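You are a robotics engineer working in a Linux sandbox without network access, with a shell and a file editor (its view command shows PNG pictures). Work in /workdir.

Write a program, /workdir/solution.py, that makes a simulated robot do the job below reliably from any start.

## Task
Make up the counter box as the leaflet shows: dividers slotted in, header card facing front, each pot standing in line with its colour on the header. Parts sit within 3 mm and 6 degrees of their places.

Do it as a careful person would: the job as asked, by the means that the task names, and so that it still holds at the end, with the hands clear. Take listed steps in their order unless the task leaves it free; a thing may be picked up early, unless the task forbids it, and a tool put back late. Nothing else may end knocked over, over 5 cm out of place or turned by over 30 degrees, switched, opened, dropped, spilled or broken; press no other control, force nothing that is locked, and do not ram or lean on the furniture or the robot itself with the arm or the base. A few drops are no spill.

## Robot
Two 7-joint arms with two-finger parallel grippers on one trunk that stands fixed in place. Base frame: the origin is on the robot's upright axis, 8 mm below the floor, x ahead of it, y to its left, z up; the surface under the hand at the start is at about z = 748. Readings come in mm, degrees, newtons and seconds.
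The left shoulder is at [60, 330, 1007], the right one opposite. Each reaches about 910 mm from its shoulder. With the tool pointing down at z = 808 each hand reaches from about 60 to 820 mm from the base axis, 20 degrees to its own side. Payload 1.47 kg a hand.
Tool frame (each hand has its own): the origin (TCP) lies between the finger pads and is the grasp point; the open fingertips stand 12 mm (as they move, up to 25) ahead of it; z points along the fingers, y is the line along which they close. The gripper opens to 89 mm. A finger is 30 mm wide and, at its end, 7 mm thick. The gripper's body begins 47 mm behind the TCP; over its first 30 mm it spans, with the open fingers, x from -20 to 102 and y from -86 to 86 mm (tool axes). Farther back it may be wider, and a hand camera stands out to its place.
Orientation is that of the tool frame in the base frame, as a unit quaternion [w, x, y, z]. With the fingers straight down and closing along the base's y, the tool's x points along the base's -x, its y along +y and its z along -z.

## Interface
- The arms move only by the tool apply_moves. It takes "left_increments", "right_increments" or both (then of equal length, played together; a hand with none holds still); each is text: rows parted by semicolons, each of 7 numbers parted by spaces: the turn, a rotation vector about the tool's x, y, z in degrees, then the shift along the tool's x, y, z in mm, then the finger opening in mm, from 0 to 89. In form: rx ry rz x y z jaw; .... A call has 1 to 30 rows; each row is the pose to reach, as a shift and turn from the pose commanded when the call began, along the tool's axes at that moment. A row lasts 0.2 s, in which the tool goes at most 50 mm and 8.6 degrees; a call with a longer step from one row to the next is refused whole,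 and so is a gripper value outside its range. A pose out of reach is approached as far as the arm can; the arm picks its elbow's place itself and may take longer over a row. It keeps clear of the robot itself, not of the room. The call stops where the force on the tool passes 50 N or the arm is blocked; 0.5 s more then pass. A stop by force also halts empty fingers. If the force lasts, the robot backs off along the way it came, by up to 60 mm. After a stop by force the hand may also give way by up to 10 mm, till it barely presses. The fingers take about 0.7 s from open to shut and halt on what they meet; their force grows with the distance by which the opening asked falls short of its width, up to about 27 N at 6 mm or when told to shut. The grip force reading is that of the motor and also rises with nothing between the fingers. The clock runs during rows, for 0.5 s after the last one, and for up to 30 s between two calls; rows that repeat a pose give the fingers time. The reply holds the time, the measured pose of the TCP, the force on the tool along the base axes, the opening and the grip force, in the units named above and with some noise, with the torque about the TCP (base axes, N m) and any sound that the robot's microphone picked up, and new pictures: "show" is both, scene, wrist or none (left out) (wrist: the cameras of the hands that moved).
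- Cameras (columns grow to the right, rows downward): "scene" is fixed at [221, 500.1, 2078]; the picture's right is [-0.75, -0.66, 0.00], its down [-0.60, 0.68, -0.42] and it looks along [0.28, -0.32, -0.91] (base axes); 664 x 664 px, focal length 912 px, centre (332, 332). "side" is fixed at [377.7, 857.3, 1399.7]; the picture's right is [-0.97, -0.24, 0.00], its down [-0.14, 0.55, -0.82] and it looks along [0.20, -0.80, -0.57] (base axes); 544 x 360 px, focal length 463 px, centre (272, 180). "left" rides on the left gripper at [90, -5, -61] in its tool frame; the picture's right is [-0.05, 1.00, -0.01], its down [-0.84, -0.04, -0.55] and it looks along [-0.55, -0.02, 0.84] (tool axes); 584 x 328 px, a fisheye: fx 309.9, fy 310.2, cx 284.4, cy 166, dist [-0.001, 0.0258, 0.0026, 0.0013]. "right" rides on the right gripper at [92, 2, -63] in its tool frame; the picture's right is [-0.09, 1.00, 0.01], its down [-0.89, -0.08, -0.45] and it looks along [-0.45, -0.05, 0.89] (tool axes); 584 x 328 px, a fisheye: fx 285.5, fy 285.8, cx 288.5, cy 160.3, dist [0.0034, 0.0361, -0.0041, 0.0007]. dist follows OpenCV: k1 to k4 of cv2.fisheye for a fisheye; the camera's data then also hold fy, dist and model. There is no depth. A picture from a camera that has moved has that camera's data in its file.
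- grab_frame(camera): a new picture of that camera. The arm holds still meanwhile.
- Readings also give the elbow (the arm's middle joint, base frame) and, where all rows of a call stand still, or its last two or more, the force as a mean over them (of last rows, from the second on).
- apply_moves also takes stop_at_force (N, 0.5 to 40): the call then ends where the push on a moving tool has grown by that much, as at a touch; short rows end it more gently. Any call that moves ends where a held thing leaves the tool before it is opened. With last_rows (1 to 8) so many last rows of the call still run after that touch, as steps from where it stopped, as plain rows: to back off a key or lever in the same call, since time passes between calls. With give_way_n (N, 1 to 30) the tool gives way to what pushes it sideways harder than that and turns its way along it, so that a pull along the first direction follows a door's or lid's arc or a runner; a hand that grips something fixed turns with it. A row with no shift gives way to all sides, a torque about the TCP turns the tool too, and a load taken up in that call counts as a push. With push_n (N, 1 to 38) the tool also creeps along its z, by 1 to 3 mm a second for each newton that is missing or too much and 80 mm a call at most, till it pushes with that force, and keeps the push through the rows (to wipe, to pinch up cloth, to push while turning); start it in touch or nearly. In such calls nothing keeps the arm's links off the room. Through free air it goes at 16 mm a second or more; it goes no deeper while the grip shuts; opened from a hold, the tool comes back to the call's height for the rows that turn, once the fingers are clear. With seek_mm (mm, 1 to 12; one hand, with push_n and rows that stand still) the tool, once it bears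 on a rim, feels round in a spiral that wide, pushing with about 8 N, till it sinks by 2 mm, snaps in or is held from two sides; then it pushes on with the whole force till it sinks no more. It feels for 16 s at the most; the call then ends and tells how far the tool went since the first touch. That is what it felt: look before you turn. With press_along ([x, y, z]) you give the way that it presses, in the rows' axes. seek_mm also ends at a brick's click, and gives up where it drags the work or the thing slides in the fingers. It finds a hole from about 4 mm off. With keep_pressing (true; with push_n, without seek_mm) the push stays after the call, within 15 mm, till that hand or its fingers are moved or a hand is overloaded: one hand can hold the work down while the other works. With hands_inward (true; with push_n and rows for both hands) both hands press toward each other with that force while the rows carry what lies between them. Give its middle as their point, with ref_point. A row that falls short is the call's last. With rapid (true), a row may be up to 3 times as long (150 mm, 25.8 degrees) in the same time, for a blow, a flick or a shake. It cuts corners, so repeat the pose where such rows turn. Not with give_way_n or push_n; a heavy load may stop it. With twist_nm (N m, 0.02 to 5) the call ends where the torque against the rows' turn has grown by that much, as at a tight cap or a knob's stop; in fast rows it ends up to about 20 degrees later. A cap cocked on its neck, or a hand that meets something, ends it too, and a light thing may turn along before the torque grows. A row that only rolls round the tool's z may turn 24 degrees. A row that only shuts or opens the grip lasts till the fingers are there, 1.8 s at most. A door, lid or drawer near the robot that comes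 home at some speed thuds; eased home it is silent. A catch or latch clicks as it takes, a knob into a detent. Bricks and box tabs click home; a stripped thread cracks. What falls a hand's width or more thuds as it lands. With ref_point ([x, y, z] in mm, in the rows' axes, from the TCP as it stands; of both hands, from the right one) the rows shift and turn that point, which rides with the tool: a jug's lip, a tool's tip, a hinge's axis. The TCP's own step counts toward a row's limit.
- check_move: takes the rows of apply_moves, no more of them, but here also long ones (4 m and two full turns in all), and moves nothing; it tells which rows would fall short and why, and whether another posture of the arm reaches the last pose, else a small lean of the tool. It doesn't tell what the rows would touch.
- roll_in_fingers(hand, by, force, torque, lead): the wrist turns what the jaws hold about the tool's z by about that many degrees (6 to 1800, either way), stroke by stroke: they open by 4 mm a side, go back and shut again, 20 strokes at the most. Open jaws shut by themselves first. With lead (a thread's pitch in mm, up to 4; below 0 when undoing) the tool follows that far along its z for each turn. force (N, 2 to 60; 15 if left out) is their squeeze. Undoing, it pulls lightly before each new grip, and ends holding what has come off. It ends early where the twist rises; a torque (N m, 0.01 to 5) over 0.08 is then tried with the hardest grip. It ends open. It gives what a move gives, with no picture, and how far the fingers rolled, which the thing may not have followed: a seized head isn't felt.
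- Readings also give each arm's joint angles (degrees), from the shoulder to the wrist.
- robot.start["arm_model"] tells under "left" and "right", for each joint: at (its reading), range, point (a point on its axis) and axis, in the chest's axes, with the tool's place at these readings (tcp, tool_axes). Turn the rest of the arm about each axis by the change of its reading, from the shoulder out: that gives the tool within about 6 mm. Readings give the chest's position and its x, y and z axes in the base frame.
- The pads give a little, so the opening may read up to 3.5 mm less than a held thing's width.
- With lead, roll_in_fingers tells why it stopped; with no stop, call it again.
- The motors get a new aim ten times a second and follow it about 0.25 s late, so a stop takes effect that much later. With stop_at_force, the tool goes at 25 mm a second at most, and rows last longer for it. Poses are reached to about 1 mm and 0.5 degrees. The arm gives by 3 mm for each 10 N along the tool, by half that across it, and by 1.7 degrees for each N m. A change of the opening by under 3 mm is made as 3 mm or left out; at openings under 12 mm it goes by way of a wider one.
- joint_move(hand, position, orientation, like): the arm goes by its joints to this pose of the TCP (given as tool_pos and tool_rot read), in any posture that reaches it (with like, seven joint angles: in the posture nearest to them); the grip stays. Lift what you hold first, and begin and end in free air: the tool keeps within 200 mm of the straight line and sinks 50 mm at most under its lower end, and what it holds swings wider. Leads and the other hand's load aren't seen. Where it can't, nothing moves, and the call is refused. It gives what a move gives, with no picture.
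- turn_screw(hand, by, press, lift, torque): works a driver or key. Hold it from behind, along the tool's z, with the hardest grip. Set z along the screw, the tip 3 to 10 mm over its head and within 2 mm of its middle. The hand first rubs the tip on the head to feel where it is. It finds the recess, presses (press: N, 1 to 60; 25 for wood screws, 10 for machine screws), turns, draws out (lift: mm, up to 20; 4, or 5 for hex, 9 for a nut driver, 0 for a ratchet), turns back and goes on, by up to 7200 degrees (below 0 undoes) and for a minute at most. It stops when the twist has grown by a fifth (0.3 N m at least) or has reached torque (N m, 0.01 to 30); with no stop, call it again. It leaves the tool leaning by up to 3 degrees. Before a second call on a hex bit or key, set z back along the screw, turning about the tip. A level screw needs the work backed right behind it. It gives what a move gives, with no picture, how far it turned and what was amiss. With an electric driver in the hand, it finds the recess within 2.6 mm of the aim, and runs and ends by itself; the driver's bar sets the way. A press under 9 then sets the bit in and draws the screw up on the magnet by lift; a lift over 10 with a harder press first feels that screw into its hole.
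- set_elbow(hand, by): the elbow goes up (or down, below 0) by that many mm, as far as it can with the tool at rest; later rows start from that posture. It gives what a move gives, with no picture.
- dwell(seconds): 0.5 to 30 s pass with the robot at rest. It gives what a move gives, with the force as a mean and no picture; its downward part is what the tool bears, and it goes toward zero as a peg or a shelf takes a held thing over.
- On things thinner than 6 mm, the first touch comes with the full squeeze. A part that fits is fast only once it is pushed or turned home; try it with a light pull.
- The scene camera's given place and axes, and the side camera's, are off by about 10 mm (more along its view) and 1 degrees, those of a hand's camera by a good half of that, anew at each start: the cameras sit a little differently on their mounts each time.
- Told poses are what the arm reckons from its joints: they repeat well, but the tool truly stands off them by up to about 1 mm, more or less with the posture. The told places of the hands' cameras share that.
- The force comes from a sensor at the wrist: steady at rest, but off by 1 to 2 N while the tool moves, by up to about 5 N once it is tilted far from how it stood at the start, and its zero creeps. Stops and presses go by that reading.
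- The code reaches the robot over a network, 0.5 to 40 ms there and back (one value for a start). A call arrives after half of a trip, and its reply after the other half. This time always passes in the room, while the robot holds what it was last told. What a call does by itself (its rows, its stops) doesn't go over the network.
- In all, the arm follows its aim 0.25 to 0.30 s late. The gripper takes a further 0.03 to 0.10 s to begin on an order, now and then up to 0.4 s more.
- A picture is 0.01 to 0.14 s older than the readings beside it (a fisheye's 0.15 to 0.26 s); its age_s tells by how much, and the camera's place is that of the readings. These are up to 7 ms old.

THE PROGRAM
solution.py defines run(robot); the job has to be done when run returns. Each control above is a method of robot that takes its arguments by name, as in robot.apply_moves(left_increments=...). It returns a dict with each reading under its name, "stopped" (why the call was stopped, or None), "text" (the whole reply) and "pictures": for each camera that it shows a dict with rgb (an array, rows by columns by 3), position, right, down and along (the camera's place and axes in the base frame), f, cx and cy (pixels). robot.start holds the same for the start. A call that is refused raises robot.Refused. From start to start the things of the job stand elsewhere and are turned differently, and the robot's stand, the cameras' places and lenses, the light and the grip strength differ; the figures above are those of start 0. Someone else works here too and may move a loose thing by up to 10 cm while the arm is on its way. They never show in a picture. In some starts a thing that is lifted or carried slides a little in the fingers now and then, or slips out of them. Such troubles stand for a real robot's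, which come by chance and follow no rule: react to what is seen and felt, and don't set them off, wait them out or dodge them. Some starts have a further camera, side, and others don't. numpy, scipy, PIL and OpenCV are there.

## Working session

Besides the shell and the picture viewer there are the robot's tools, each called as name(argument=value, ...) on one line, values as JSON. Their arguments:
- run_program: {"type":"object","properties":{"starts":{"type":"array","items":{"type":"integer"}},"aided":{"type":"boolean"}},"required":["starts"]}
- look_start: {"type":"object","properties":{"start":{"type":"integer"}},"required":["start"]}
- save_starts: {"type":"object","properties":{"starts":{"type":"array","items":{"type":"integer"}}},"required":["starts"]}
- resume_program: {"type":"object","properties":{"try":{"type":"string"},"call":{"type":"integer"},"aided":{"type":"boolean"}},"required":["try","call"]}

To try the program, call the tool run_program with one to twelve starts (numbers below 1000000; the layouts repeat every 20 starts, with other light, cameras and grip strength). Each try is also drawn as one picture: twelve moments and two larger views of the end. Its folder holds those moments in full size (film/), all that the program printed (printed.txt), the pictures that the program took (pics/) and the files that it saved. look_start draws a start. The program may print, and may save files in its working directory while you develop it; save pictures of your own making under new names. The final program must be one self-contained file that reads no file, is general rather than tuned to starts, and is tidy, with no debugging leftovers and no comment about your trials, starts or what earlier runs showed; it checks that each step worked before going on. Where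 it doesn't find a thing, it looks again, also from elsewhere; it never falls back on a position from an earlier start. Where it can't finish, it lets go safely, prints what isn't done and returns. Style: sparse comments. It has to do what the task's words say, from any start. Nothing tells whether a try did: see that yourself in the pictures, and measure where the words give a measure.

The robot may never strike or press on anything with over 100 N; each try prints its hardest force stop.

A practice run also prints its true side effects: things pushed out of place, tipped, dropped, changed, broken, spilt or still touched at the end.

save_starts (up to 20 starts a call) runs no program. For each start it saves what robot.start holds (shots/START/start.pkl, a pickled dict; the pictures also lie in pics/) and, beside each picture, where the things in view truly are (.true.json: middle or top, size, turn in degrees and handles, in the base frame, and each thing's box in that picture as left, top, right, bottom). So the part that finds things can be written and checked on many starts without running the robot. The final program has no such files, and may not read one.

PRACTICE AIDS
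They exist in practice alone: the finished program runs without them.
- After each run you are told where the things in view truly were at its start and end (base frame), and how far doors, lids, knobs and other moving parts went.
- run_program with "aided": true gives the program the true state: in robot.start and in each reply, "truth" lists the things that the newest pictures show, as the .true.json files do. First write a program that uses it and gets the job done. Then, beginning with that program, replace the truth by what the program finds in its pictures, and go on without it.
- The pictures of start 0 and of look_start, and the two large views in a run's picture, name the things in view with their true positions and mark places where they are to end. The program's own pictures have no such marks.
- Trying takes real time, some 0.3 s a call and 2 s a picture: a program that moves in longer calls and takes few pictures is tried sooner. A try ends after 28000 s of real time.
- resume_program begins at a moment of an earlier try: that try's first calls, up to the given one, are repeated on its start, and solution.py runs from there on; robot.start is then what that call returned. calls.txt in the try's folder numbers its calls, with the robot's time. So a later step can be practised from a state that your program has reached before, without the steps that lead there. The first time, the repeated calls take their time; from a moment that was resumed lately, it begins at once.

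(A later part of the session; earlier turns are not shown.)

```bash
cd /workdir && cat src/p6_bench.py src/p7_plan.py
```

```text
# ---------------------------------------------------------------- the bench

TABLE_GUESS = 745.0
FREE_AIR = 70.0
WORK_DEPTH = 218.0        # the hands keep out of the leaflet's room, this far behind the box
CROSS_REACH = 260.0
WORK_AREA = ((380, 980), (-700, 600))


class Bench:
    """Both arms, what is known to stand on the table, and moves through free air."""

    def __init__(self, robot):
        self.robot = robot
        self.arms = [Arm(robot, name) for name in ("left", "right")]
        self.things = []
        self.box = Thing("box", flat_pose(600, 0, TABLE_GUESS + RIM, 0), BOX)

    def other(self, arm):
        return self.arms[arm is self.arms[0]]

    def table(self, arm=None):
        return (arm.box if arm else self.box.pose).p[2] - RIM

    @property
    def area(self):
        x, y, _ = self.box.pose.p
        return (x - 280, x + 380), (y - 500, y + 500)

    def obstacles(self, *but):
        top = Thing("table", flat_pose(0, 0, self.table(), 0), [block((-2000, 2000), (-2000, 2000), (-100, 0))])
        backdrop = Thing("backdrop", self.box.pose.nudged((WORK_DEPTH, 0, -RIM), 18 * EY),
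                         [block((0, 90), (-420, 35), (0, 330))])
        plate = Thing("plate", self.box.pose, PLATE)
        return [thing for thing in (top, self.box, plate, backdrop, *self.things) if thing not in but]

    def crowding(self, poses, jaw, *but, spare=0.0):
        """Grows as the hand comes near other things at these poses; without bound where it would touch them."""
        room = min(clearance(pose(hand_points(jaw)), self.obstacles(*but), 10) for pose in poses) + spare
        return np.inf if room < 2 else max(0.0, 10 - room) / 4

    def bare_spots(self, thing, radius):
        """Free places on the table in front of the box and beside it."""
        spots = self.box.pose(lattice((-180, 20), (-300, 300), (-RIM, -RIM), step=50))
        things = self.obstacles(thing)[1:]
        return [spot for spot in spots if spot[0] > 420 and clearance(spot + 10 * EZ[None], things, radius) >= radius]

    def look(self, arm):
        return View(self.robot.grab_frame(camera=arm.name)["pictures"][arm.name], arm)

    def route(self, arm, goal, levels):
        """Up, across and down; the wrist never turns through its far stop."""
        stops = [pose.shifted((level - pose.p[2]) * EZ) for pose, level in zip((arm.aim, goal), levels)]
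        yaws = [tool_yaw(pose.R) for pose in stops]
        if abs(yaws[1] - yaws[0]) > 120:
            stops.insert(1, Pose((stops[0].p + stops[1].p) / 2, tool_rot(np.mean(yaws), 15)))
        path, here = [], arm.aim
        for stop in (*stops, goal):
            far, turned = here.gap(stop)
            count = int(np.ceil(max(far / 20, turned / 7.5) - 1e-6))
            path += [here.towards(stop, k / count) for k in range(1, count + 1)]
            here = stop
        margin = min(10.0, arm.slack(goal), arm.slack(arm.aim))
        return [arm.within_reach(pose, margin) for pose in path] or [goal]

    def travel(self, arm, goal, jaw=None, rest=2):
        """Takes the lowest way on which hand and load pass everything, and a pot wherever it may stand."""
        points = hand_points(round(arm.gap if jaw is None else max(jaw, arm.gap)))
        if arm.load:
            points = np.vstack([points, arm.hold(skin(arm.load.blocks, 10))])
        things = [*self.obstacles(arm.load), self.other(arm).hand]
        needed = min(14.0, *(clearance(pose(points), things) for pose in (arm.aim, goal))) - 1
        low = [pose.p[2] + max(0.0, self.table() + FREE_AIR - pose(points)[:, 2].min()) for pose in (arm.aim, goal)]
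        ways = []
        for levels in (low, *([max(low) + rise] * 2 for rise in (0, 12, 25, 50, 80, 120))):
            path = self.route(arm, goal, levels)
            ways.append((min(clearance(pose(points), things) for pose in path), path))
            if ways[-1][0] >= needed:
                break
        print('      tight way',arm.name,needed,[round(w[0],1) for w in ways]) if ways[-1][0]<needed else None  #DEV
        stopped = arm.glide(max(ways, key=lambda way: way[0])[1], jaw, rest)
        if stopped:
            mishap = OutOfReach if "out of reach" in stopped else Trouble
            raise mishap(f"the {arm.name} arm was stopped on its way: {stopped}")

    def relocate(self, arm, goal, jaw=None):
        """Takes an empty hand to the goal from high up, which also sets its posture right."""
        def raised(pose):
            return arm.within_reach(pose.shifted(max(0.0, self.table() + 200 - pose.p[2]) * EZ))

        arm.aside = False
        if arm.aim.gap(raised(arm.aim))[0] > 5:
            self.travel(arm, raised(arm.aim), rest=0)
        arm.swing(raised(goal))
        self.travel(arm, goal, jaw)

    def reach_out(self, arm, goal, jaw):
        if arm.aside or arm.awkward:
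            self.relocate(arm, goal, jaw)
        else:
            self.travel(arm, goal, jaw)

    def park(self, arm):
        if arm.aside != "parked":
            self.relocate(arm, Pose((400, arm.side * 620, self.table() + 240), tool_rot(arm.side * 30, 0)))
            arm.aside = "parked"

    def withdraw(self, arm):
        """Parks an arm that is near the other hand's load, which a swing would not mind."""
        self.travel(arm, Pose((450, arm.side * 380, self.table() + 240), tool_rot(arm.side * 20)), rest=0)
        self.park(arm)

    def grasp(self, arm, thing, tool, width, askew=0.0):
        """Goes on from a pose that is ready for it, and backs off again if that fails."""
        goal, jaw = thing.pose @ tool, arm.jaw
        near = goal.nudged(-22 * EZ)
        arm.move(near, step=15, angle=4)
        short = arm.feel(goal.nudged(-7 * EZ), 6, 5)
        short = short + 7 if short else arm.feel(goal, 4, 2)
        say(arm,f'   grasp short {short:.1f}') if short else None  #DEV
        if short:
            arm.move(arm.pose.nudged((tip_depth(jaw) - tip_depth(width) - 0.2) * EZ))
        allowed = 6 if thing.blocks is POT else 8.5
        if short > allowed or not arm.grip(thing, thing.pose.inv() @ arm.aim, width, askew):
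            say(arm,'   missed')  #DEV
            arm.set_jaw(jaw)
            arm.move(near)
            raise Trouble(f"the fingers missed the {thing.name}")

    def set_down(self, arm, place, start, jaw):
        """Lowers the load from `start` above the place until it bears, and lets go."""
        def tool(height):
            return place.shifted(height * EZ) @ arm.hold.inv()

        arm.feel(tool(start), 6, 5)
        arm.settle(tool(start))
        if arm.feel(tool(4), 5, 5) > 4:
            arm.move(tool(start), step=10)
            raise Trouble(f"the {arm.load.name} met something on its way down")
        arm.feel(tool(-8), 4, 1.5)
        say(arm,f'   lowered {(arm.pose@arm.hold).p[2]-place.p[2]:.1f}')  #DEV
        arm.release(place, jaw)

    def put_away(self, arm):
        """Lowers the load over a free place until it bears, and lets go there."""
        points = (arm.pose @ arm.hold)(skin(arm.load.blocks, 10))
        foot = np.r_[points.mean(0)[:2], points[:, 2].min()]
        spot = min(self.bare_spots(arm.load, 55) or [foot], key=lambda spot: np.linalg.norm(spot - foot))
        self.travel(arm, arm.within_reach(arm.aim.shifted(spot - foot + FREE_AIR * EZ), 40))
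        arm.feel(arm.aim.shifted((self.table() - spot[2] - FREE_AIR - 8) * EZ), 4, 5)
        arm.release(arm.pose @ arm.hold, arm.width + 14)

    def view_from(self, arm, target, yaw, tilt, distance):
        """Looks at the target: more slantwise, more from the shoulder's side and from farther off as need be."""
        for _ in range(50):
            pose = arm.eye_pose(target, yaw, tilt, distance)
            if arm.wrist(pose)[2] < self.table() + 200 or arm.slack(pose) < 25 and tilt > 35:
                distance += 12
            elif arm.slack(pose) < 25:
                yaw, tilt = yaw + 0.15 * wrap(arm.bearing(target) - yaw), tilt + 3
            else:
                break
        with suppress(OutOfReach):
            self.relocate(arm, arm.within_reach(pose), OPEN)
        return self.look(arm)

    def box_in(self, view):
        """The box's pose as this picture has it, or as the arm knew it."""
        known = view.arm.box
        lock = lock_box(view, known, others=[*self.things, self.other(view.arm).hand])
        print('      lock',view.arm.name,lock and (len(lock.points),(known.inv()@lock.box).p,rotvec((known.inv()@lock.box).R)))  #DEV
        if lock is None or np.any(np.array(known.gap(lock.box)) > (4, 1.5)):
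            return known
        x = least_squares(lambda x: np.r_[lock.misfit(known.nudged(x[:3], x[3:]), view.camera), x[:3], x[3:] / 0.2],
                          np.zeros(6)).x
        return known.nudged(x[:3], x[3:])

    def spot_box(self, views):
        pose, score = top_search(views, ROUGH_BOX, np.arange(-40, 41, 4), TABLE_GUESS + RIM, WORK_AREA)
        if score > 0.65:
            self.box.pose = pose
        return score > 0.65

    def find_box(self):
        by_name = {arm.name: arm for arm in self.arms}
        views = [View(picture, by_name.get(name)) for name, picture in self.robot.start["pictures"].items()]
        for arm in self.arms:
            arm.centre_wrist()
        for arm in self.arms:
            if self.spot_box(views):
                return
            self.park(self.other(arm))
            views.append(self.view_from(arm, np.array([600, arm.side * 150, TABLE_GUESS]), 0, 10, 420))
        if not self.spot_box(views[-2:]):
            raise Trouble("the box was not found")

    def calibrate(self, arm):
        """Finds the box exactly, and with it how the arm's camera sits; gives the pictures."""
        self.park(self.other(arm))
        views, locks, guess = [], [], self.box.pose
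        for attempt, (turned, tilt, distance) in enumerate(
                ((0, 5, 280), (-55, 10, 230), (0, -18, 210), (55, 10, 230), (0, 25, 240), (-25, 0, 250), (25, 0, 250))):
            if attempt > 4 and len(locks) > 3:
                break
            views.append(self.view_from(arm, guess.p, 0.6 * arm.bearing(guess.p) + turned, tilt, distance))
            yaws = guess.yaw + np.arange(-10, 11) / (10 if locks else 1)
            guess, _ = top_search(views[-1:], BOX_LAYERS, yaws, guess.p[2], around(guess.p, 24 if locks else 60))
            lock = lock_box(views[-1], guess, (14, 7, 3, 2, 1.5))
            if lock and len(lock.points) > 60:
                locks.append(lock)
                guess = flat_pose(*lock.box.p, lock.box.yaw)
        if len(locks) < 3:
            self.spot_box(views)
            raise Trouble(f"the {arm.name} camera did not make out the box")
        arm.box, arm.mount = calibrate(locks)
        print('calibrated',arm.name,len(locks),arm.box.p,round(arm.box.yaw,2),arm.mount)  #DEV
        self.box.pose, arm.board = arm.box, board_shade(views, arm.box)
        return views

    def views_round(self, arm, target, distance=240, slantwise=False):
        """Pictures of one place from three sides."""
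        self.park(self.other(arm))
        sides = ((-35, 42), (0, 35), (35, 42)) if slantwise else ((-60, 28), (0, 0), (60, 28))
        return [self.view_from(arm, target, 0.6 * arm.bearing(target) + turned, tilt, distance)
                for turned, tilt in sides]

    def overview(self, arm, shift=0.0):
        """Pictures of the arm's side of the table."""
        self.park(self.other(arm))
        views = []
        for x, y, tilt in ((170, 130, 20), (100, 330, 10), (-90, 240, 0)):
            target = self.box.pose((x + shift / 2, arm.side * (y + shift), -20))
            views.append(self.view_from(arm, target, 0.4 * arm.bearing(target), tilt, 350))
        return views


# ---------------------------------------------------------------- grips

POT_JAW, POT_LOOSE, POT_WIDE = 50, 44, 58
HOVER, POKE_GAP = 50.0, 8.0
EASY_GRIP = 6.5
HALF_IN = 26.0            # a card this far above its seat stands by itself


def tipped(point, angle):
    """A turn about the x axis through `point`."""
    return Pose(point) @ Pose(R=turn(angle * EX)) @ Pose(-np.asarray(point, float))


def cheapest(options, extra):
    """The best of (cost, choice) options; `extra` tells the costs that are slow to work out."""
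    best = (np.inf, None)
    for cost, choice in sorted(options, key=lambda option: option[0]):
        if cost >= best[0]:
            break
        best = min(best, (cost + extra(choice), choice), key=lambda option: option[0])
    return best


@dataclass
class CardGrip:
    """How to take a card. One that stands far off is hooked by its top and tipped forward with its rack."""
    arm: Arm
    kind: Kind
    tool: Pose
    flip: Pose
    tip: float = 0.0
    hook: float = 0.0

    @property
    def jaw(self):
        return 28 if self.hook else 20

    def poses(self, card):
        """Ready, round the card, gripping it, and with the card drawn out."""
        towards = np.sign(card.inv()(self.arm.shoulder)[1])
        round_it = card @ tipped(self.kind.height * EZ, -towards * self.hook)
        round_it = round_it.nudged(towards * self.hook / 5 * EY)
        held = card @ tipped((0, towards * self.kind.rack[1], -RACK_FLOOR), -towards * self.tip)
        return [pose @ self.tool for pose in (round_it.nudged(45 * EZ), round_it, held, held.nudged(24 * EZ))]


def pinch_tool(x, depth, side, lean):
    """Fingers on the faces of a card whose edge is the x axis; their lower corner is `depth` below it."""
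    R = tool_rot(side, lean)
    return Pose((x, 0, 15 * abs(np.sin(np.radians(lean))) - depth) - tip_depth(3) * R[:, 2], R)


def card_tool(kind, offset, side, lean):
    return pinch_tool(offset, kind.pinch, side, lean).shifted(kind.height * EZ)


def plan_card(bench, card, seat):
    """The easiest grip with which one arm both takes the card and puts it in its seat."""
    kind, options = card.kind, []
    offsets = (-23, -20) if kind is SHORT else range(-100, 101, 20)
    for arm, side, offset, lean, flip in itertools.product(bench.arms, (0, 180), offsets, range(0, 41, 5), kind.flips):
        tool = card_tool(kind, offset * (-1 if side else 1), side, lean)
        seated = arm.box @ seat @ flip @ tool
        cost = (arm.strain(seated, seated.shifted((DEPTH + HOVER) * EZ))
                + abs(offset - 10 * (kind is not SHORT)) / 45 + abs(lean - 15) / 15)
        for tip in (0,) if kind is SHORT else (0, 12, 18, 24):
            for hook in range(tip, 49, 6) if tip else (0,):
                grip = CardGrip(arm, kind, tool, flip, tip, hook)
                strain = arm.strain(*grip.poses(card.pose)[1:]) if cost < np.inf else cost
                if strain < np.inf:
                    options.append((cost + strain + 2 * bool(tip) + tip / 20 + hook / 20, grip))
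                    if arm.slack(grip.poses(card.pose)[1]) > 25:
                        break

    def crowding(grip):
        seated = bench.box.pose @ seat @ grip.flip @ grip.tool
        return max(bench.crowding(grip.poses(card.pose)[:3], grip.jaw, card), bench.crowding([seated], 14, card))

    best = cheapest(options, crowding)
    if best[1] is None:
        raise Trouble(f"no hand can get at the {kind.name}")
    g=best[1]; print('   plan',kind.name,g.arm.name,round(best[0],1),'off',g.tool(tip_depth(3)*EZ)[0].round(),'lean',np.degrees(np.arcsin(g.tool.R[0,2])).round(),'tip',g.tip,g.hook,[round(g.arm.slack(p)) for p in g.poses(card.pose)])  #DEV
    return best[1]


def plan_seat(bench, arm, card, seat, tool, lift=0.0):
    """Cost and way round for bringing a card that is held like this to within `lift` of its seat."""
    def seated(box, way, height=lift):
        return (box @ way @ tool).shifted(height * EZ)

    if abs(tool.R[1, 1]) < 0.9 or tool.R[2, 2] > -0.6 or abs(tool(tip_depth(3) * EZ)[0]) > card.kind.length / 2 - 7:
        return np.inf, None
    ways = [seat @ flip for flip in card.kind.flips]
    return cheapest([(arm.strain(seated(arm.box, way), seated(arm.box, way, DEPTH + 10)), way) for way in ways],
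                    lambda way: bench.crowding([seated(bench.box.pose, way)], 14, card))


@lru_cache(maxsize=None)
def loose_grips(kind):
    """Cost, tool, skew, opening and width of the grips on a card's faces and, for a divider, on its long edges."""
    grips, half, skews = [], kind.length / 2, range(-30, 31, 15)
    ends = [(2, Pose(kind.middle + s * half * EX, turn(s * 90 * EY)), kind.height / 2) for s in (-1, 1)]
    for cost, edge, reach in ((0, Pose(kind.height * EZ), half), (4, Pose(R=turn(180 * EY)), half), *ends):
        places = [-reach, *lattice((19 - reach, reach - 19), step=19)[:, 0], reach]
        for x, depth, side, lean, skew in itertools.product(places, (19, 12), (0, 180), range(-30, 46, 15), skews):
            tool = edge @ tipped(-depth / 2 * EZ, skew) @ pinch_tool(x, depth, side, lean)
            doubt = abs(skew) / 12 + (19 - depth) / 5 + abs(lean - 10) / 40 + 4 * (abs(x) == reach)
            grips.append((cost + doubt, tool, skew, 16 + abs(skew) // 3, 3))
    for x, depth, side, lean, skew, face in () if kind is HEADER else itertools.product(
            lattice((10 - half, half - 10), step=15)[:, 0], (9, 4), (0, 180), (0, 10, 20, 30), skews, (-90, 90)):
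        tool = Pose(kind.middle, turn((face + skew) * EX)) @ pinch_tool(x, depth + abs(skew) / 3, side, lean)
        doubt = 3 + abs(skew) / 8 + (9 - depth) / 5 + lean / 12
        if not lean or abs(tool((-15, 0, tip_depth(kind.height)))[0]) < half - 8:
            grips += [(doubt + (50 - jaw) / 5, tool, skew, jaw, kind.height) for jaw in (50, 44)]
    return [(cost + abs(abs(tool(25 * EZ)[0]) - 30) / (kind.length / 5), tool, *rest) for cost, tool, *rest in grips]


def plan_pickup(bench, card, pose, missed=()):
    """Cost and grip for picking up a card that lies in this pose; the tips may come down on what it lies on."""
    grips = [grip for grip in loose_grips(card.kind) if pose.R[2] @ grip[1].R[:, 2] < -0.45]
    hands = [(pose @ tool).nudged(-(2 if width == 3 else 6) * EZ) for _, tool, _, _, width in grips]
    tips = [hand(np.vstack([corners(b) for b in finger_blocks(grip[3])[::4]])) for hand, grip in zip(hands, grips)]
    free = distances(np.reshape(tips, (-1, 16, 3)), bench.obstacles(card), 3).min(1) > 1
    options = [(grips[k][0] + arm.strain(hands[k], hands[k].nudged(-40 * EZ)), (arm, hands[k], *grips[k][1:]))
               for k in np.flatnonzero(free) for arm in bench.arms]

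    def crowding(choice):
        hand, jaw = choice[1], choice[4]
        if bench.crowding([hand], jaw, card, spare=1) == np.inf:
            return np.inf
        again = sum(max(choice[2].gap(tool)) < 14 for tool in missed)
        return 3 * again + bench.crowding([hand.nudged(-back * EZ) for back in (7, 22, 40)], jaw, card, spare=1)

    cost, choice = cheapest(options, crowding)
    return cost, choice and (choice[0], *choice[2:])


def plan_poke(bench, card, shift):
    """Cost, arm and pose of the shut fingers from which they push the card by `shift`."""
    way, middle = unit(shift), card.kind.middle
    edges = card.pose([0 * EZ, 2 * middle, *(middle + s * card.kind.length / 2 * EX for s in (-1, 1))])
    edge, options = edges[np.argmin(edges @ way)], []
    for arm, yaw, lean, aside in itertools.product(bench.arms, range(-120, 121, 15), (0, 15, 30), (0, -11, 11)):
        R = tool_rot(yaw, lean)
        tips = lattice((-15, 15), (-7, 7), [tip_depth(0)] * 2, step=30) @ R.T
        lowest = tips[tips[:, 2] < tips[:, 2].min() + 1].mean(0)
        place = edge + aside * np.cross(EZ, way) - (POKE_GAP + np.max((tips - lowest) @ way)) * way
        tool = Pose(np.r_[place[:2], max(bench.table(), edge[2] - 10)] - lowest, R)
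        options.append((arm.strain(tool, tool.shifted(shift)) + lean / 30 + abs(aside) / 8, (arm, tool, shift)))
    return cheapest(options, lambda choice: bench.crowding(
        [choice[1].shifted(t * shift + 4 * EZ) for t in (0, 0.5, 1)], 0, card, spare=1))


def plan_push(bench, card):
    """Arm, pose of the shut fingers, and a push after which the card can be picked up; None if there is none."""
    points, things = card.pose(skin(card.blocks, 8)), bench.obstacles(card)[1:]
    least, options = min(2.0, clearance(points, things)) - 3, []
    for way, far in itertools.product(circle(4) @ turn(card.pose.yaw * EZ).T, (20, 40, 60, 90)):
        if all(clearance(points + gone * way, things) > least for gone in range(10, far + 1, 10)):
            cost, choice = plan_poke(bench, card, far * way)
            options.append((cost + far / 25, choice))
    return cheapest(options, lambda choice: plan_pickup(bench, card, card.pose.shifted(choice[2]))[0])[1]


def slides(bench, card):
    """Cost and shifts of the ways along which a flat card can slide over the table."""
    points, things = card.pose(skin(card.blocks, 8)), bench.obstacles(card)[1:]
    least, axes = min(2.0, clearance(points, things)) - 3, 7 * turn(card.pose.yaw * EZ).T[:2]
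    queue, visited, ways = [(0.0, [(0, 0)])], set(), []
    while queue:
        cost, way = heapq.heappop(queue)
        if way[-1] in visited or len(way) > 22:
            continue
        visited.add(way[-1])
        (i, j), room = way[-1], clearance(points + way[-1] @ axes, things, 15)
        if room > least:
            if len(way) > 2 and i % 2 == j % 2 == 0:
                ways.append((cost + (15 - room) / 5, way @ axes))
            for di, dj in itertools.product((-1, 0, 1), repeat=2):
                heapq.heappush(queue, (cost + np.hypot(di, dj) * max(0.2, 0.7 - room / 4), way + [(i + di, j + dj)]))
    return sorted(ways, key=lambda way: way[0])[:60]


def plan_drag(bench, card):
    """Arm, pose of the shut fingers on a flat card, and shifts to where it is easy to pick up; or None."""
    tools = []
    for arm, along, turned, lean in itertools.product(bench.arms, (0, -20, 20), range(0, 360, 45), (0, 15, 30)):
        R = tool_rot(card.pose.yaw + turned, lean)
        tip = R @ (-15 * bool(lean), 0, tip_depth(0))
        tool = Pose(card.pose(card.kind.middle + along * EX) + 1.5 * EZ - tip, R)
        cost = arm.strain(tool) + lean / 15 + abs(along) / 15
        if cost < np.inf:
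            tools.append((cost + bench.crowding([tool], 0, card, spare=2), (arm, tool)))

    def fingers(way):
        def cost(choice):
            poses = [choice[1].shifted(shift) for shift in way]
            return choice[0].strain(*poses) + bench.crowding(poses, 0, card, spare=2)

        return cheapest(sorted(tools, key=lambda option: option[0])[:12], cost)[1]

    _, way = cheapest(slides(bench, card), lambda way:
                      plan_pickup(bench, card, card.pose.shifted(way[-1]))[0] - 3 if fingers(way) else np.inf)
    return None if way is None else (*fingers(way), way)


def in_air(arm, tool):
    """The cost of a pose between the two arms: the fingers had best point down or inwards."""
    z = tool.R[:, 2]
    return np.inf if z[2] > 0.15 else arm.strain(tool) + 1.5 * (1 + z[2]) + 6 * max(0.0, arm.side * z[1] + 0.2)


def wrists_apart(arm, tool, other_tool):
    apart = tool(-WRIST_BACK * EZ) - other_tool(-WRIST_BACK * EZ)
    return arm.side * apart[1] > 120 and np.linalg.norm(apart) > 200


def top_grips(bench, giver, seat):
    """Cost and tool of the grips on the top edge that are open to the other hand."""
    card, kind, taker, grips = giver.load, giver.load.kind, bench.other(giver), []
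    hand = Thing("hand", giver.hold.inv(), giver.hand.blocks)
    offsets = (-42, -32, -23, 23, 32, 42) if kind is SHORT else range(-100, 101, 25)
    for offset, side, lean in itertools.product(offsets, (0, 180), (-30, -15, 0, 15, 30)):
        tool = card_tool(kind, offset, side, lean)
        room = min(clearance(tool.shifted(up * EZ)(hand_points(24)), [hand], 35) for up in (0, 35))
        if room > 6:
            cost = min(10.0, plan_seat(bench, taker, card, seat, tool)[0],
                       plan_seat(bench, taker, card, seat, tool, HALF_IN)[0] + 3)
            grips.append((cost + (35 - room) / 8 + abs(offset) / 60, tool))
    return grips


def plan_taking(taker, giving, pose, grips):
    """Cost and tool for taking over a card at `pose` from the hand at `giving`."""
    def strain(tool):
        return in_air(taker, pose @ tool) if wrists_apart(taker, pose @ tool, giving) else np.inf

    return cheapest(grips, strain)


def plan_show(bench, giver, grips):
    """Where the giver holds its card up to the other hand, for a look and for one of these grips."""
    spot, tool, options = np.array([480, 0, bench.table() + 190]), giver.hold.inv(), []
    for yaw, roll, pitch in itertools.product(range(0, 360, 30), range(-90, 91, 30), range(-60, 61, 30)):
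        pose = Pose(spot, turn(yaw * EZ) @ turn(roll * EX) @ turn(pitch * EY)).nudged(-giver.load.kind.middle)
        low = pose(corners(giver.load.kind.block))[:, 2].min()
        pose = pose.shifted(max(0.0, bench.table() + 110 - low) * EZ)
        options.append((in_air(giver, pose @ tool) + 1.5 * abs(pose.R[0, 1]) + abs(pitch) / 60, pose))
    taker = bench.other(giver)
    _, pose = cheapest(options, lambda pose: plan_taking(taker, pose @ tool, pose, grips)[0] if grips else 0)
    if pose is None:
        raise Trouble(f"the {giver.load.name} cannot be passed to the other hand")
    print('   show plan',giver.name,'z',(pose@tool).R[:,2],'yaw',round(tool_yaw((pose@tool).R)),'card up',pose.R[:,2],len(grips))  #DEV
    return pose @ tool


def pot_tool(lean):
    """The fingers stay on the lid, above the walls of a cell."""
    R = tool_rot(0, lean)
    depth = 14 - 15 * np.sin(np.radians(lean))
    return Pose((POT_HEIGHT - depth) * EZ - tip_depth(2 * POT_RADIUS) * R[:, 2], R)


def best_turn(bench, arm, pot, place, tool, jaw):
    """Cost and pose of the best way round to have the hand on a pot that stands at `place`."""
    def crowding(pose):
        over_rim = clearance((pose @ tool)(hand_points(jaw)), [bench.box], 5)
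        eye = (pose @ tool)(arm.lens.p - 35 * EZ)
        unseen = hidden_from(eye, pose(15 * circle(6) + POT_HEIGHT * EZ), bench.obstacles(pot))
        cost = bench.crowding([pose @ tool], jaw, pot, bench.box)
        if cost == np.inf and jaw == POT_LOOSE:
            cost = 10 + 8 * bench.crowding([pose @ tool], jaw, pot, bench.box, spare=3)
        return cost + (np.inf if over_rim < 0 else (5 - over_rim) / 4) + 5 * unseen.mean()

    poses = [flat_pose(*place, bench.box.pose.yaw + yaw) for yaw in range(-135, 136, 15)]
    return cheapest([(arm.strain(pose @ tool, (pose @ tool).shifted(65 * EZ)) + abs(pose.yaw) / 200, pose)
                     for pose in poses], crowding)


def plan_pot(bench, arm, pot, place, jaw):
    """Cost and grip for taking a standing pot and setting it down at `place` with this arm."""
    def both_ends(tool):
        taking = best_turn(bench, arm, pot, pot.pose.p, tool, jaw)[0]
        return taking if taking == np.inf else taking + best_turn(bench, arm, pot, place, tool, POT_LOOSE)[0]

    return cheapest([(abs(lean - 9) / 12, pot_tool(lean)) for lean in range(5, 31, 5)], both_ends)


def plan_rest(bench, arm, pot, tool):
    """Cost and pose for setting a pot on the table: standing if the grip allows, else with its lid to the robot."""
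    slant = np.degrees(np.arctan2(tool.R[2, 0], -tool.R[2, 2]))
    leans, options = [(0, slant)] if abs(slant) < 64 else [], []
    if abs(slant) > 40:
        leans.append((6, np.clip(slant - 90 * np.sign(slant), -35, 50)))
    for (cost, lean), yaw, spot in itertools.product(leans, range(-120, 121, 30), bench.bare_spots(pot, 55)):
        R = tool_rot(yaw, lean) @ tool.R.T
        upright = abs(R[2, 2])
        middle = spot + (POT_HEIGHT / 2 * upright + POT_RADIUS * np.sqrt(max(0, 1 - upright ** 2))) * EZ
        pose = Pose(middle - POT_HEIGHT / 2 * R[:, 2], R)
        cost += bool(cost) * (abs(heading(-R[:, 2])) / 40 + 8 * upright)
        options.append((cost + abs(spot[1]) / 250 + np.linalg.norm(spot - pot.pose.p) / 400, pose))
    return cheapest(options, lambda pose: arm.strain(pose @ tool) + bench.crowding([pose @ tool], POT_WIDE, pot)
                    if arm.strain(pose @ tool) < np.inf else np.inf)


def plan_rescue(bench, pot):
    """Arm, grip and opening for picking up a pot in whatever pose; None if there is no way."""
    options, rests = [], {}
    for arm, spin, slant in itertools.product(bench.arms, range(0, 360, 15), range(-165, 166, 15)):
        R = tool_rot(spin, slant)
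        down = -(pot.pose.R @ R)[2, 2]
        strain = arm.strain(pot.pose @ Pose(35 * EZ - 19 * R[:, 2], R)) if down > 0.55 else np.inf
        for along, depth, jaw in itertools.product((8, 18, 30, 42, 51), (9, 5, 1), (POT_WIDE, POT_LOOSE + 2)):
            if strain < np.inf:
                cost = (strain + 2 * (1 - down) + abs(along - 33) / 15 + (9 - depth) / 4 + (POT_WIDE - jaw) / 8
                        + 6 * (abs(slant) > 64))
                options.append((cost, (arm, Pose(along * EZ + (depth - tip_depth(37)) * R[:, 2], R), jaw, slant)))

    def extra(choice):
        arm, tool, jaw, slant = choice
        poses = [(pot.pose @ tool).nudged(-back * EZ) for back in (0, 20, 45)]
        cost = bench.crowding(poses[:1], jaw, pot, spare=1.5)
        if cost == np.inf or bench.crowding(poses[1:], jaw, pot, spare=1.5) + arm.strain(*poses) == np.inf:
            return np.inf
        if (arm, slant) not in rests:
            rests[arm, slant] = plan_rest(bench, arm, pot, tool)[0] - 6 * (abs(slant) > 64)
        return cost + rests[arm, slant]

    cost, choice = cheapest(options, extra)
    if choice: print('   rescue plan',pot.name,pot.pose(29*EZ).round(),'axis',pot.pose.R[:,2],choice[0].name,round(cost,1),'slant',choice[3],'jaw',choice[2],'tips',choice[1](24*EZ).round(),'z',(pot.pose@choice[1]).R[:,2],'rest',round(rests[choice[0],choice[3]],1))  #DEV
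    return choice and choice[:3]
```

```bash
cd /workdir && grep -n "" runs/027_start150/out.txt | grep -B14 -A12 "call 355\|call 379" | cut -c1-260
```

```text
134:      ways [411.2 318.7 318.7 411.2]
135:   rescue: card at [ 604. -223.  796.] 16 96
136:   pickup cost 3.0348450429755056
137:   rescue plan right tips [30.  9. 19.] z [ 0.27 -0.04 -0.96] (0, 50, 38.0)
138:   pic 76 pick_up r call 344 t 524.1 [0, 17, 13, 117, -18, 31, 11]
139:      hover [-0.21  0.18 -0.53]
140:   gripped r t 529.8 F [-0.2, -0.2, 0.5] gap 38.0 slack 205 [1, 24, 11, 116, -22, 26, 14] 
141:   lifted r t 532.1 F [0.0, -0.3, 0.3] gap 38.0 slack 199 [0, 19, 13, 115, -18, 32, 11] 
142:   show plan right z [ 0.    0.5  -0.87] yaw -30 card up [0.5  0.75 0.43] 20
143:   showing r t 535.9 F [0.0, 0.4, 0.0] gap 38.0 slack 219 [0, 7, 26, 118, 33, 44, 34] 
144:   pic 77 inspect l call 352 t 540.3 [-17, -72, 74, 144, 28, 24, 42]
145:   TRUE hold short divider [-0.2  0.3  0.2] tilt 64
146:   pic 78 inspect l call 354 t 543.5 [41, 18, -45, 127, -91, -76, 41]
147:   TRUE hold short divider [-0.2  0.3  0.2] tilt 64
148:   ## call 355 apply_moves 547.1  {'left hand out of reach, approached as far as the arm can': 'row 14 (row 14: joint 6, 7 at its end (1 is at the shoulder); short by 6.0 mm and 6.0 degrees)'}
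149:TROUBLE the left arm was stopped on its way: left hand out of reach, approached as far as the arm can
150:   show plan right z [ 0.    0.5  -0.87] yaw -30 card up [0.5  0.75 0.43] 20
151:   showing r t 557.5 F [0.0, 0.3, -0.2] gap 38.0 slack 219 [0, 7, 26, 118, 33, 44, 34] 
152:   pic 79 inspect l call 360 t 561.9 [-17, -72, 74, 144, 27, 24, 43]
153:   TRUE hold short divider [-0.2  0.4  0.1] tilt 64
154:   pic 80 inspect l call 362 t 565.1 [41, 18, -45, 127, -91, -76, 42]
155:   TRUE hold short divider [-0.2  0.4  0.1] tilt 64
156:   ## call 363 apply_moves 568.9  {'left hand out of reach, approached as far as the arm can': 'row 14 (row 14: joint 6, 7 at its end (1 is at the shoulder); short by 6.0 mm and 6.0 degrees)'}
157:TROUBLE the left arm was stopped on its way: left hand out of reach, approached as far as the arm can
158:   show plan right z [ 0.    0.5  -0.87] yaw -30 card up [0.5  0.75 0.43] 20
159:   showing r t 576.8 F [0.0, 0.3, -0.2] gap 38.0 slack 219 [0, 7, 26, 118, 33, 44, 34] 
160:   pic 81 inspect l call 368 t 581.2 [-17, -72, 74, 144, 27, 24, 43]
161:   TRUE hold short divider [-0.3  0.4  0.2] tilt 64
162:   pic 82 inspect l call 370 t 584.4 [41, 18, -45, 127, -92, -76, 42]
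163:   TRUE hold short divider [-0.3  0.4  0.2] tilt 65
164:   ## call 371 apply_moves 587.9  {'left hand out of reach, approached as far as the arm can': 'row 14 (row 14: joint 6, 7 at its end (1 is at the shoulder); short by 6.0 mm and 6.0 degrees)'}
165:TROUBLE the left arm was stopped on its way: left hand out of reach, approached as far as the arm can
166:   show plan right z [ 0.    0.5  -0.87] yaw -30 card up [0.5  0.75 0.43] 20
167:   showing r t 595.2 F [0.0, 0.1, -0.3] gap 38.0 slack 217 [0, 8, 26, 118, 33, 45, 35] 
168:   pic 83 inspect l call 376 t 599.7 [-17, -71, 74, 144, 27, 24, 43]
169:   TRUE hold short divider [-0.   0.5 -0.2] tilt 65
170:   pic 84 inspect l call 378 t 602.9 [42, 19, -46, 127, -91, -77, 42]
171:   TRUE hold short divider [-0.   0.5 -0.2] tilt 65
172:   ## call 379 apply_moves 606.4  {'left hand out of reach, approached as far as the arm can': 'row 14 (row 14: joint 6, 7 at its end (1 is at the shoulder); short by 6.0 mm and 6.0 degrees)'}
173:TROUBLE the left arm was stopped on its way: left hand out of reach, approached as far as the arm can
174:   show plan right z [ 0.    0.5  -0.87] yaw -30 card up [0.5  0.75 0.43] 20
175:   showing r t 615.1 F [0.1, 0.1, -0.3] gap 37.6 slack 217 [0, 8, 26, 118, 33, 45, 35] 
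176:   pic 85 inspect l call 385 t 622.5 [11, -19, 7, 129, 52, 56, -85]
177:   TRUE hold short divider [-0.   0.5 -0.1] tilt 65
178:   pic 86 inspect l call 387 t 627.2 [3, 31, 32, 61, -2, 95, 72]
179:   TRUE hold short divider [-0.   0.5 -0.1] tilt 65
180:   pic 87 inspect l call 389 t 629.4 [-14, 4, 30, 111, 35, 65, 80]
181:   TRUE hold short divider [-0.   0.5 -0.1] tilt 65
182:      measure 2.5 0.18 [ 0.28  1.07 -0.44] [-0.11  0.01  0.13]
183:      ways [100.1  87.9  87.9 100.1]
184:   taken over l t 638.9 F [0.2, -1.2, 1.6] gap 2.7 slack 236 [-16, 13, 31, 119, 60, 69, -27] 
```

```bash
cd /workdir && cat src/p9_pots.py
```

```text
# ---------------------------------------------------------------- pots

CELLS = {(column, row): np.array([row * ROW, (2 - column) * PITCH, -DEPTH]) for column in range(5) for row in (1, -1)}
NEAT = 1.6


class Pots:
    """Finds the pots and stands each in a cell of its colour."""

    def __init__(self, bench):
        self.bench, self.order = bench, None

    @property
    def all(self):
        return [thing for thing in self.bench.things if thing.blocks is POT]

    def missing(self):
        return [colour for colour in HUES if sum(pot.kind == colour for pot in self.all) < 2]

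    def find(self, views):
        bench, box, placed = self.bench, self.bench.box.pose, [pot for pot in self.all if self.cell_of(pot)]
        bench.things = [thing for thing in bench.things if thing.blocks is not POT]
        for colour in HUES:
            bench.things += find_pots(views, colour, box, bench.area, bench.obstacles()[1:])
        for pot in placed:
            if pot.kind in self.missing() and self.is_free(CELLS[self.cell_of(pot)]) and self.shows(views, pot):
                bench.things.append(pot)
        if self.missing():
            for top in discs(views, (whiter_than_table,), [POT_HEIGHT + 2], -1, 0.15, bench.table(), bench.area):
                pose = self.missing() and fit_upturned(views, top, box, bench.obstacles()[1:])
                if pose:
                    bench.things.append(Thing(f"{self.missing()[0]} pot", pose, POT, self.missing()[0]))

    def shows(self, views, pot):
        """Whether most of the pictures have the pot's outline where it last stood."""
        others = self.bench.obstacles(pot)[1:]
        near = best_views(views, pot.pose(POT_HEIGHT * EZ), others)
        return sum(fit_pot(view, pot.pose, pot.kind, (3, 3, 0), others) is not None for view in near) > 2

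    def is_free(self, cell, *but):
        axis = self.bench.box.pose([cell + 25 * EZ, cell + 55 * EZ])
        return clearance(axis, [pot for pot in self.all if pot not in but]) > POT_RADIUS

    def stands(self, pot):
        return pot.pose.R[2, 2] > 0.98 and abs(pot.pose.p[2] - ground(self.bench.box.pose, pot.pose.p)[2]) < 6

    def cell_of(self, pot):
        """The cell that the pot is in or over, if any."""
        at = self.bench.box.pose.inv()(pot.pose(POT_HEIGHT / 2 * EZ))
        if np.all(np.abs(at[:2]) < LINER_OUT + 5):
            return min(CELLS, key=lambda key: np.linalg.norm(CELLS[key] - at))
        return None

    def is_home(self, pot):
        key = self.cell_of(pot)
        return key is not None and self.stands(pot) and self.order[key[0]] == pot.kind

    def plan(self, pots):
        """Arm, pot, cell and grip for the one that is easiest to deal with; None if there is no way."""
        bench, options = self.bench, []
        for arm, pot in itertools.product(bench.arms, pots):
            keys = [self.cell_of(pot)] if self.is_home(pot) else [(self.order.index(pot.kind), row) for row in (1, -1)]
            key = next((key for key in keys if self.is_free(CELLS[key], pot)), None)
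            if key:
                jaw = POT_LOOSE if self.cell_of(pot) else POT_JAW
                cost, tool = plan_pot(bench, arm, pot, bench.box.pose(CELLS[key]), jaw)
                options.append((cost + 1.5 * bool(arm.aside), (arm, pot, CELLS[key], tool, jaw)))
        return cheapest(options, lambda _: 0)[1]

    def take(self, arm, pot, tool, jaw):
        bench = self.bench
        _, pose = best_turn(bench, arm, pot, ground(arm.box, pot.pose.p), tool, jaw)
        if pose is None:
            raise Trouble(f"the hand cannot get at the {pot.name}")
        bench.park(bench.other(arm))
        bench.reach_out(arm, (pose @ tool).nudged(-35 * EZ), jaw)
        seen = fit_pot(bench.look(arm), pose, pot.kind, (12, 12, 0), bench.obstacles(pot)[1:])
        print('      hover',seen and seen.p-pose.p)  #DEV
        if seen is None:
            raise Trouble(f"the {pot.name} is not where it was")
        pot.pose = Pose(seen.p, pose.R)
        bench.grasp(arm, pot, tool, 37)

    def put(self, arm, cell):
        """Stands the held pot in the cell; gives how far from its middle it is seen to be."""
        bench, pot = self.bench, arm.load
        _, place = best_turn(bench, arm, pot, bench.box.pose(cell), arm.hold.inv(), POT_LOOSE)
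        if place is None:
            raise Trouble(f"the hand cannot get at the cell for the {pot.name}")
        if self.cell_of(pot):
            arm.move(arm.aim.shifted((DEPTH + 5) * EZ), step=10)
        bench.travel(arm, Pose(arm.box(cell + (POT_HEIGHT + 10) * EZ), place.R) @ arm.hold.inv())
        view = bench.look(arm)
        pot.pose = arm.pose @ arm.hold
        seen = fit_pot(view, pot.pose.nudged(-4 * EZ), pot.kind, (5, 1, 4))
        print('      in hand',seen and pot.pose.inv()(seen.p))  #DEV
        if seen:
            arm.hold = arm.hold.nudged(pot.pose.inv()(seen.p) * [1, 0, 1])
        bench.set_down(arm, Pose(bench.box_in(view)(cell), place.R), DEPTH + 4, POT_LOOSE)
        return self.offset([bench.look(arm)], pot)

    def offset(self, views, pot, boxes=None):
        """How far the pot stands from the middle of its cell."""
        cell, offsets = CELLS[self.cell_of(pot)], []
        for view, box in zip(views, boxes or map(self.bench.box_in, views)):
            seen = fit_pot(view, box @ Pose(cell), pot.kind, (7, 7, 0), self.bench.obstacles(pot)[1:])
            if seen:
                offsets.append(box.inv()(seen.p) - cell)
        print('      placed',pot.name,*offsets)  #DEV
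        if not offsets:
            raise Trouble(f"the {pot.name} is not seen standing in its cell")
        pot.pose = Pose(self.bench.box.pose(cell + np.median(offsets, axis=0)))
        return np.linalg.norm(np.median(offsets, axis=0))

    def bring(self, pots):
        """Puts one of these standing pots in its cell; False if none can be taken there."""
        for attempt in range(3):
            plan = self.plan(pots)
            if plan is None:
                return attempt > 0
            arm, pot, cell, tool, jaw = plan
            print('  pot',arm.name,pot.name,cell[:2])  #DEV
            self.take(arm, pot, tool, jaw)
            if self.put(arm, cell) < NEAT:
                break
            pots = [pot]
        return True

    def follow(self, pot, views, standing, seeds):
        """Brings the pot's pose up to date."""
        others = self.bench.obstacles(pot)[1:]
        if pot.pose.tilt > 175:
            pose = fit_upturned(views, pot.pose.p, self.bench.box.pose, others)
        else:
            pose, likeness = match_pot(views, pot.kind, standing, seeds, others)
            pose = pose if likeness > 0.5 else None
        if pose is None:
            raise Trouble(f"the {pot.name} is not where it was")
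        pot.pose = pose

    def rescue(self, pot):
        """Takes a pot from however it lies to a free spot on the table; False if there is no way."""
        bench, middle, lid = self.bench, pot.pose(POT_HEIGHT / 2 * EZ), pot.pose(48 * EZ)
        views = bench.views_round(bench.arms[int(middle[1] < 0)], middle, 210)
        seeds = [pot.pose] * 8 + [Pose(lid - R @ (48 * EZ), R) for R in ALL_WAYS]
        self.follow(pot, views, Pose(ground(bench.box.pose, lid)), seeds)
        plan = plan_rescue(bench, pot)
        if plan is None:
            return False
        arm, tool, jaw = plan
        bench.park(bench.other(arm))
        planned = pot.pose @ tool
        bench.relocate(arm, planned.nudged(-45 * EZ), jaw)
        self.follow(pot, views + [bench.look(arm)] * 2, None, [pot.pose] * 4)
        if planned.gap(pot.pose @ tool)[0] > 10:
            raise Trouble(f"the {pot.name} has moved")
        bench.grasp(arm, pot, tool, 36)
        arm.feel(arm.within_reach(arm.aim.shifted(40 * EZ)), 12, 5)
        self.rest(arm)
        return True

    def rest(self, arm):
        _, place = plan_rest(self.bench, arm, arm.load, arm.hold.inv())
        if place is None:
            raise Trouble(f"there is no room to set the {arm.load.name} down")
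        self.bench.travel(arm, place.shifted(FREE_AIR * EZ) @ arm.hold.inv())
        self.bench.set_down(arm, place, 15, POT_WIDE)

    def make_room(self, thing):
        """Moves the pot nearest to the thing that can be moved."""
        def distance(pot):
            return clearance(pot.pose([30 * EZ]), [thing], 100)

        near = [pot for pot in self.all if pot is not thing and distance(pot) < 80]
        return any(map(self.rescue, sorted(near, key=distance)))

    def advance(self):
        """One step on: fallen pots leave the box first, those on the table wait until there is room."""
        left = sorted((pot for pot in self.all if not self.is_home(pot)), key=lambda pot: -pot.pose(29 * EZ)[2])
        astray = [pot for pot in left if self.cell_of(pot) and not self.stands(pot)]
        if not astray and self.bring([pot for pot in left if self.stands(pot)]):
            return
        if not any(map(self.rescue, astray or left)) and not any(map(self.make_room, astray or left)):
            raise Trouble(f"no hand can get at the {(astray or left)[0].name}")

    def fill(self):
        bench = self.bench
        for _ in range(25):
            if not all(map(self.is_home, self.all)):
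                self.advance()
        if self.missing() or not all(map(self.is_home, self.all)):
            raise Trouble("not all pots are in the box")
        for _ in range(3):
            views = bench.views_round(bench.arms[int(bench.box.pose.p[1] < 0)], bench.box.pose.p, 250)
            boxes = [bench.box_in(view) for view in views]
            untidy = [pot for pot in self.all if self.offset(views, pot, boxes) > NEAT + 0.5]
            if not untidy:
                return
            for pot in untidy:
                self.bring([pot])
        raise Trouble(f"the {untidy[0].name} cannot be set straight")
```

```bash
cd /workdir && cat > solution.py <<'E'
def run(robot):
    for rows in ("0 0 0 0 0 20 89;0 0 0 0 0 40 89", ";".join(f"0 0 0 {-45*k} 0 0 89" for k in range(1,15)), "0 0 0 -700 0 0 89", "0 0 170 0 0 0 89;0 0 -170 0 0 0 89"):
        try:
            r=robot.check_move(left_increments=rows)
            print({k:v for k,v in r.items() if k!='pictures'})
        except robot.Refused as e: print('refused',e)
E
```

```text
(no output)
```

run_program(starts=[140], aided=true)

```text
start 140: the program ran to its end; ended at 0 s after 4 calls; force stops 0; side effects: none; picture: runs/028_start140/film.png
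truly, at the start (base frame, mm): long divider middle [744.0, 78.0, 773.0], turned 95.0 degrees; short divider middle [727.0, -123.0, 773.0], turned -180.0 degrees; short divider middle [727.0, -159.0, 773.0], turned -180.0 degrees; short divider middle [727.0, -195.0, 773.0], turned -180.0 degrees; short divider middle [727.0, -231.0, 773.0], turned 180.0 degrees; header card middle [815.0, 258.0, 817.0], turned -106.0 degrees; red bolt pot middle [672.0, 351.0, 777.0], turned -114.0 degrees; red bolt pot middle [629.0, -124.0, 777.0], turned -72.0 degrees; gold bolt pot middle [464.0, -139.0, 777.0], turned -39.0 degrees; gold bolt pot middle [503.0, 254.0, 777.0], turned 1.0 degrees; green bolt pot middle [587.0, 354.0, 777.0], turned 60.0 degrees; green bolt pot middle [679.0, 426.0, 777.0], turned 136.0 degrees; blue bolt pot middle [623.0, -215.0, 777.0], turned 116.0 degrees; blue bolt pot middle [651.0, 275.0, 777.0], turned 168.0 degrees; purple bolt pot middle [731.0, 248.0, 777.0], turned -164.0 degrees; purple bolt pot middle [550.0, -220.0, 777.0], turned -108.0 degrees
truly, at the end (base frame, mm): long divider middle [744.0, 78.0, 773.0], turned 95.0 degrees; short divider middle [727.0, -123.0, 773.0], turned -180.0 degrees; short divider middle [727.0, -159.0, 773.0], turned -180.0 degrees; short divider middle [727.0, -195.0, 773.0], turned -180.0 degrees; short divider middle [727.0, -231.0, 773.0], turned 180.0 degrees; header card middle [815.0, 258.0, 817.0], turned -106.0 degrees; red bolt pot middle [672.0, 351.0, 777.0], turned -114.0 degrees; red bolt pot middle [629.0, -124.0, 777.0], turned -72.0 degrees; gold bolt pot middle [464.0, -139.0, 777.0], turned -39.0 degrees; gold bolt pot middle [503.0, 254.0, 777.0], turned 1.0 degrees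; green bolt pot middle [587.0, 354.0, 777.0], turned 60.0 degrees; green bolt pot middle [679.0, 426.0, 777.0], turned 136.0 degrees; blue bolt pot middle [623.0, -215.0, 777.0], turned 116.0 degrees; blue bolt pot middle [651.0, 275.0, 777.0], turned 168.0 degrees; purple bolt pot middle [731.0, 248.0, 777.0], turned -164.0 degrees; purple bolt pot middle [550.0, -220.0, 777.0], turned -108.0 degrees
ast pose)', 'left hand would fall short': 'row 1, 2 (row 1: joint 7 at its end (1 is at the shoulder); short by 0.0 mm and 87.0 degrees; another posture of the arm reaches the last pose)', 'truth': [{'name': 'long divider', 'centre': [744.0, 78.0, 773.0], 'size': [269.0, 3.0, 38.0], 'yaw': 95.0, 'tilt': 0, 'foot_top_z': [754.0, 792.0]}, {'name': 'short divider', 'centre': [727.0, -123.0, 773.0], 'size': [110.0, 3.0, 38.0], 'yaw': -180.0, 'tilt': 0, 'foot_top_z': [754.0, 792.0]}, {'name': 'short divider', 'centre': [727.0, -159.0, 773.0], 'size': [110.0, 3.0, 38.0], 'yaw': -180.0, 'tilt': 0, 'foot_top_z': [754.0, 792.0]}, {'name': 'short divider', 'centre': [727.0, -195.0, 773.0], 'size': [110.0, 3.0, 38.0], 'yaw': -180.0, 'tilt': 0, 'foot_top_z': [754.0, 792.0]}, {'name': 'short divider', 'centre': [727.0, -231.0, 773.0], 'size': [110.0, 3.0, 38.0], 'yaw': 180.0, 'tilt': 0, 'foot_top_z': [754.0, 792.0]}, {'name': 'header card', 'centre': [815.0, 258.0, 817.0], 'size': [268.0, 3.0, 125.0], 'yaw': -106.0, 'tilt': 2, 'foot_top_z': [754.0, 879.0]}, {'name': 'red bolt pot', 'centre': [672.0, 351.0, 777.0], 'size': [38.0, 38.0, 58.0], 'yaw': -114.0, 'tilt': 0, 'foot_top_z': [748.0, 806.0]}, {'name': 'red bolt pot', 'centre': [629.0, -124.0, 777.0], 'size': [38.0, 38.0, 58.0], 'yaw': -72.0, 'tilt': 0, 'foot_top_z': [748.0, 806.0]}, {'name': 'gold bolt pot', 'centre': [464.0, -139.0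, 777.0], 'size': [38.0, 38.0, 58.0], 'yaw': -39.0, 'tilt': 0, 'foot_top_z': [748.0, 806.0]}, {'name': 'gold bolt pot', 'centre': [503.0, 254.0, 777.0], 'size': [38.0, 38.0, 58.0], 'yaw': 1.0, 'tilt': 0, 'foot_top_z': [748.0, 806.0]}, {'name': 'green bolt pot', 'centre': [587.0, 354.0, 777.0], 'size': [38.0, 38.0, 58.0], 'yaw': 60.0, 'tilt': 0, 'foot_top_z': [748.0, 806.0]}, {'name': 'green bolt pot', 'centre': [679.0, 426.0, 777.0], 'size': [38.0, 38.0, 58.0], 'yaw': 136.0, 'tilt': 0, 'foot_top_z': [748.0, 806.0]}, {'name': 'blue bolt pot', 'centre': [623.0, -215.0, 777.0], 'size': [38.0, 38.0, 58.0], 'yaw': 116.0, 'tilt': 0, 'foot_top_z': [748.0, 806.0]}, {'name': 'blue bolt pot', 'centre': [651.0, 275.0, 777.0], 'size': [38.0, 38.0, 58.0], 'yaw': 168.0, 'tilt': 0, 'foot_top_z': [748.0, 806.0]}, {'name': 'purple bolt pot', 'centre': [731.0, 248.0, 777.0], 'size': [38.0, 38.0, 58.0], 'yaw': -164.0, 'tilt': 0, 'foot_top_z': [748.0, 806.0]}, {'name': 'purple bolt pot', 'centre': [550.0, -220.0, 777.0], 'size': [38.0, 38.0, 58.0], 'yaw': -108.0, 'tilt': 0, 'foot_top_z': [748.0, 806.0]}]}
```

```bash
cd /workdir && sed "s/, 'truth'.*//" runs/028_start140/printed.txt | cut -c1-700
```

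```text
{'stopped': None, 'text': 'every row is in reach', 'every row is in reach': ''
{'stopped': None, 'text': 'left hand would fall short: row 7, 8, 9, 10, 11, 12, 13, 14 (row 7: the arm is stretched; short by 33.0 mm and 0.0 degrees; no clear posture reaches the last pose from here)', 'left hand would fall short': 'row 7, 8, 9, 10, 11, 12, 13, 14 (row 7: the arm is stretched; short by 33.0 mm and 0.0 degrees; no clear posture reaches the last pose from here)'
{'stopped': None, 'text': 'left hand would fall short: row 1 (row 1: the arm is stretched; short by 418.0 mm and 0.0 degrees; no clear posture reaches the last pose from here)', 'left hand would fall short': 'row 1 (row 1: the arm is stretched; short by 418.0 mm and 0.0 degrees; no clear posture reaches the last pose from here)'
{'stopped': None, 'text': 'left hand would fall short: row 1, 2 (row 1: joint 7 at its end (1 is at the shoulder); short by 0.0 mm and 87.0 degrees; another posture of the arm reaches the last pose)', 'left hand would fall short': 'row 1, 2 (row 1: joint 7 at its end (1 is at the shoulder); short by 0.0 mm and 87.0 degrees; another posture of the arm reaches the last pose)'
```

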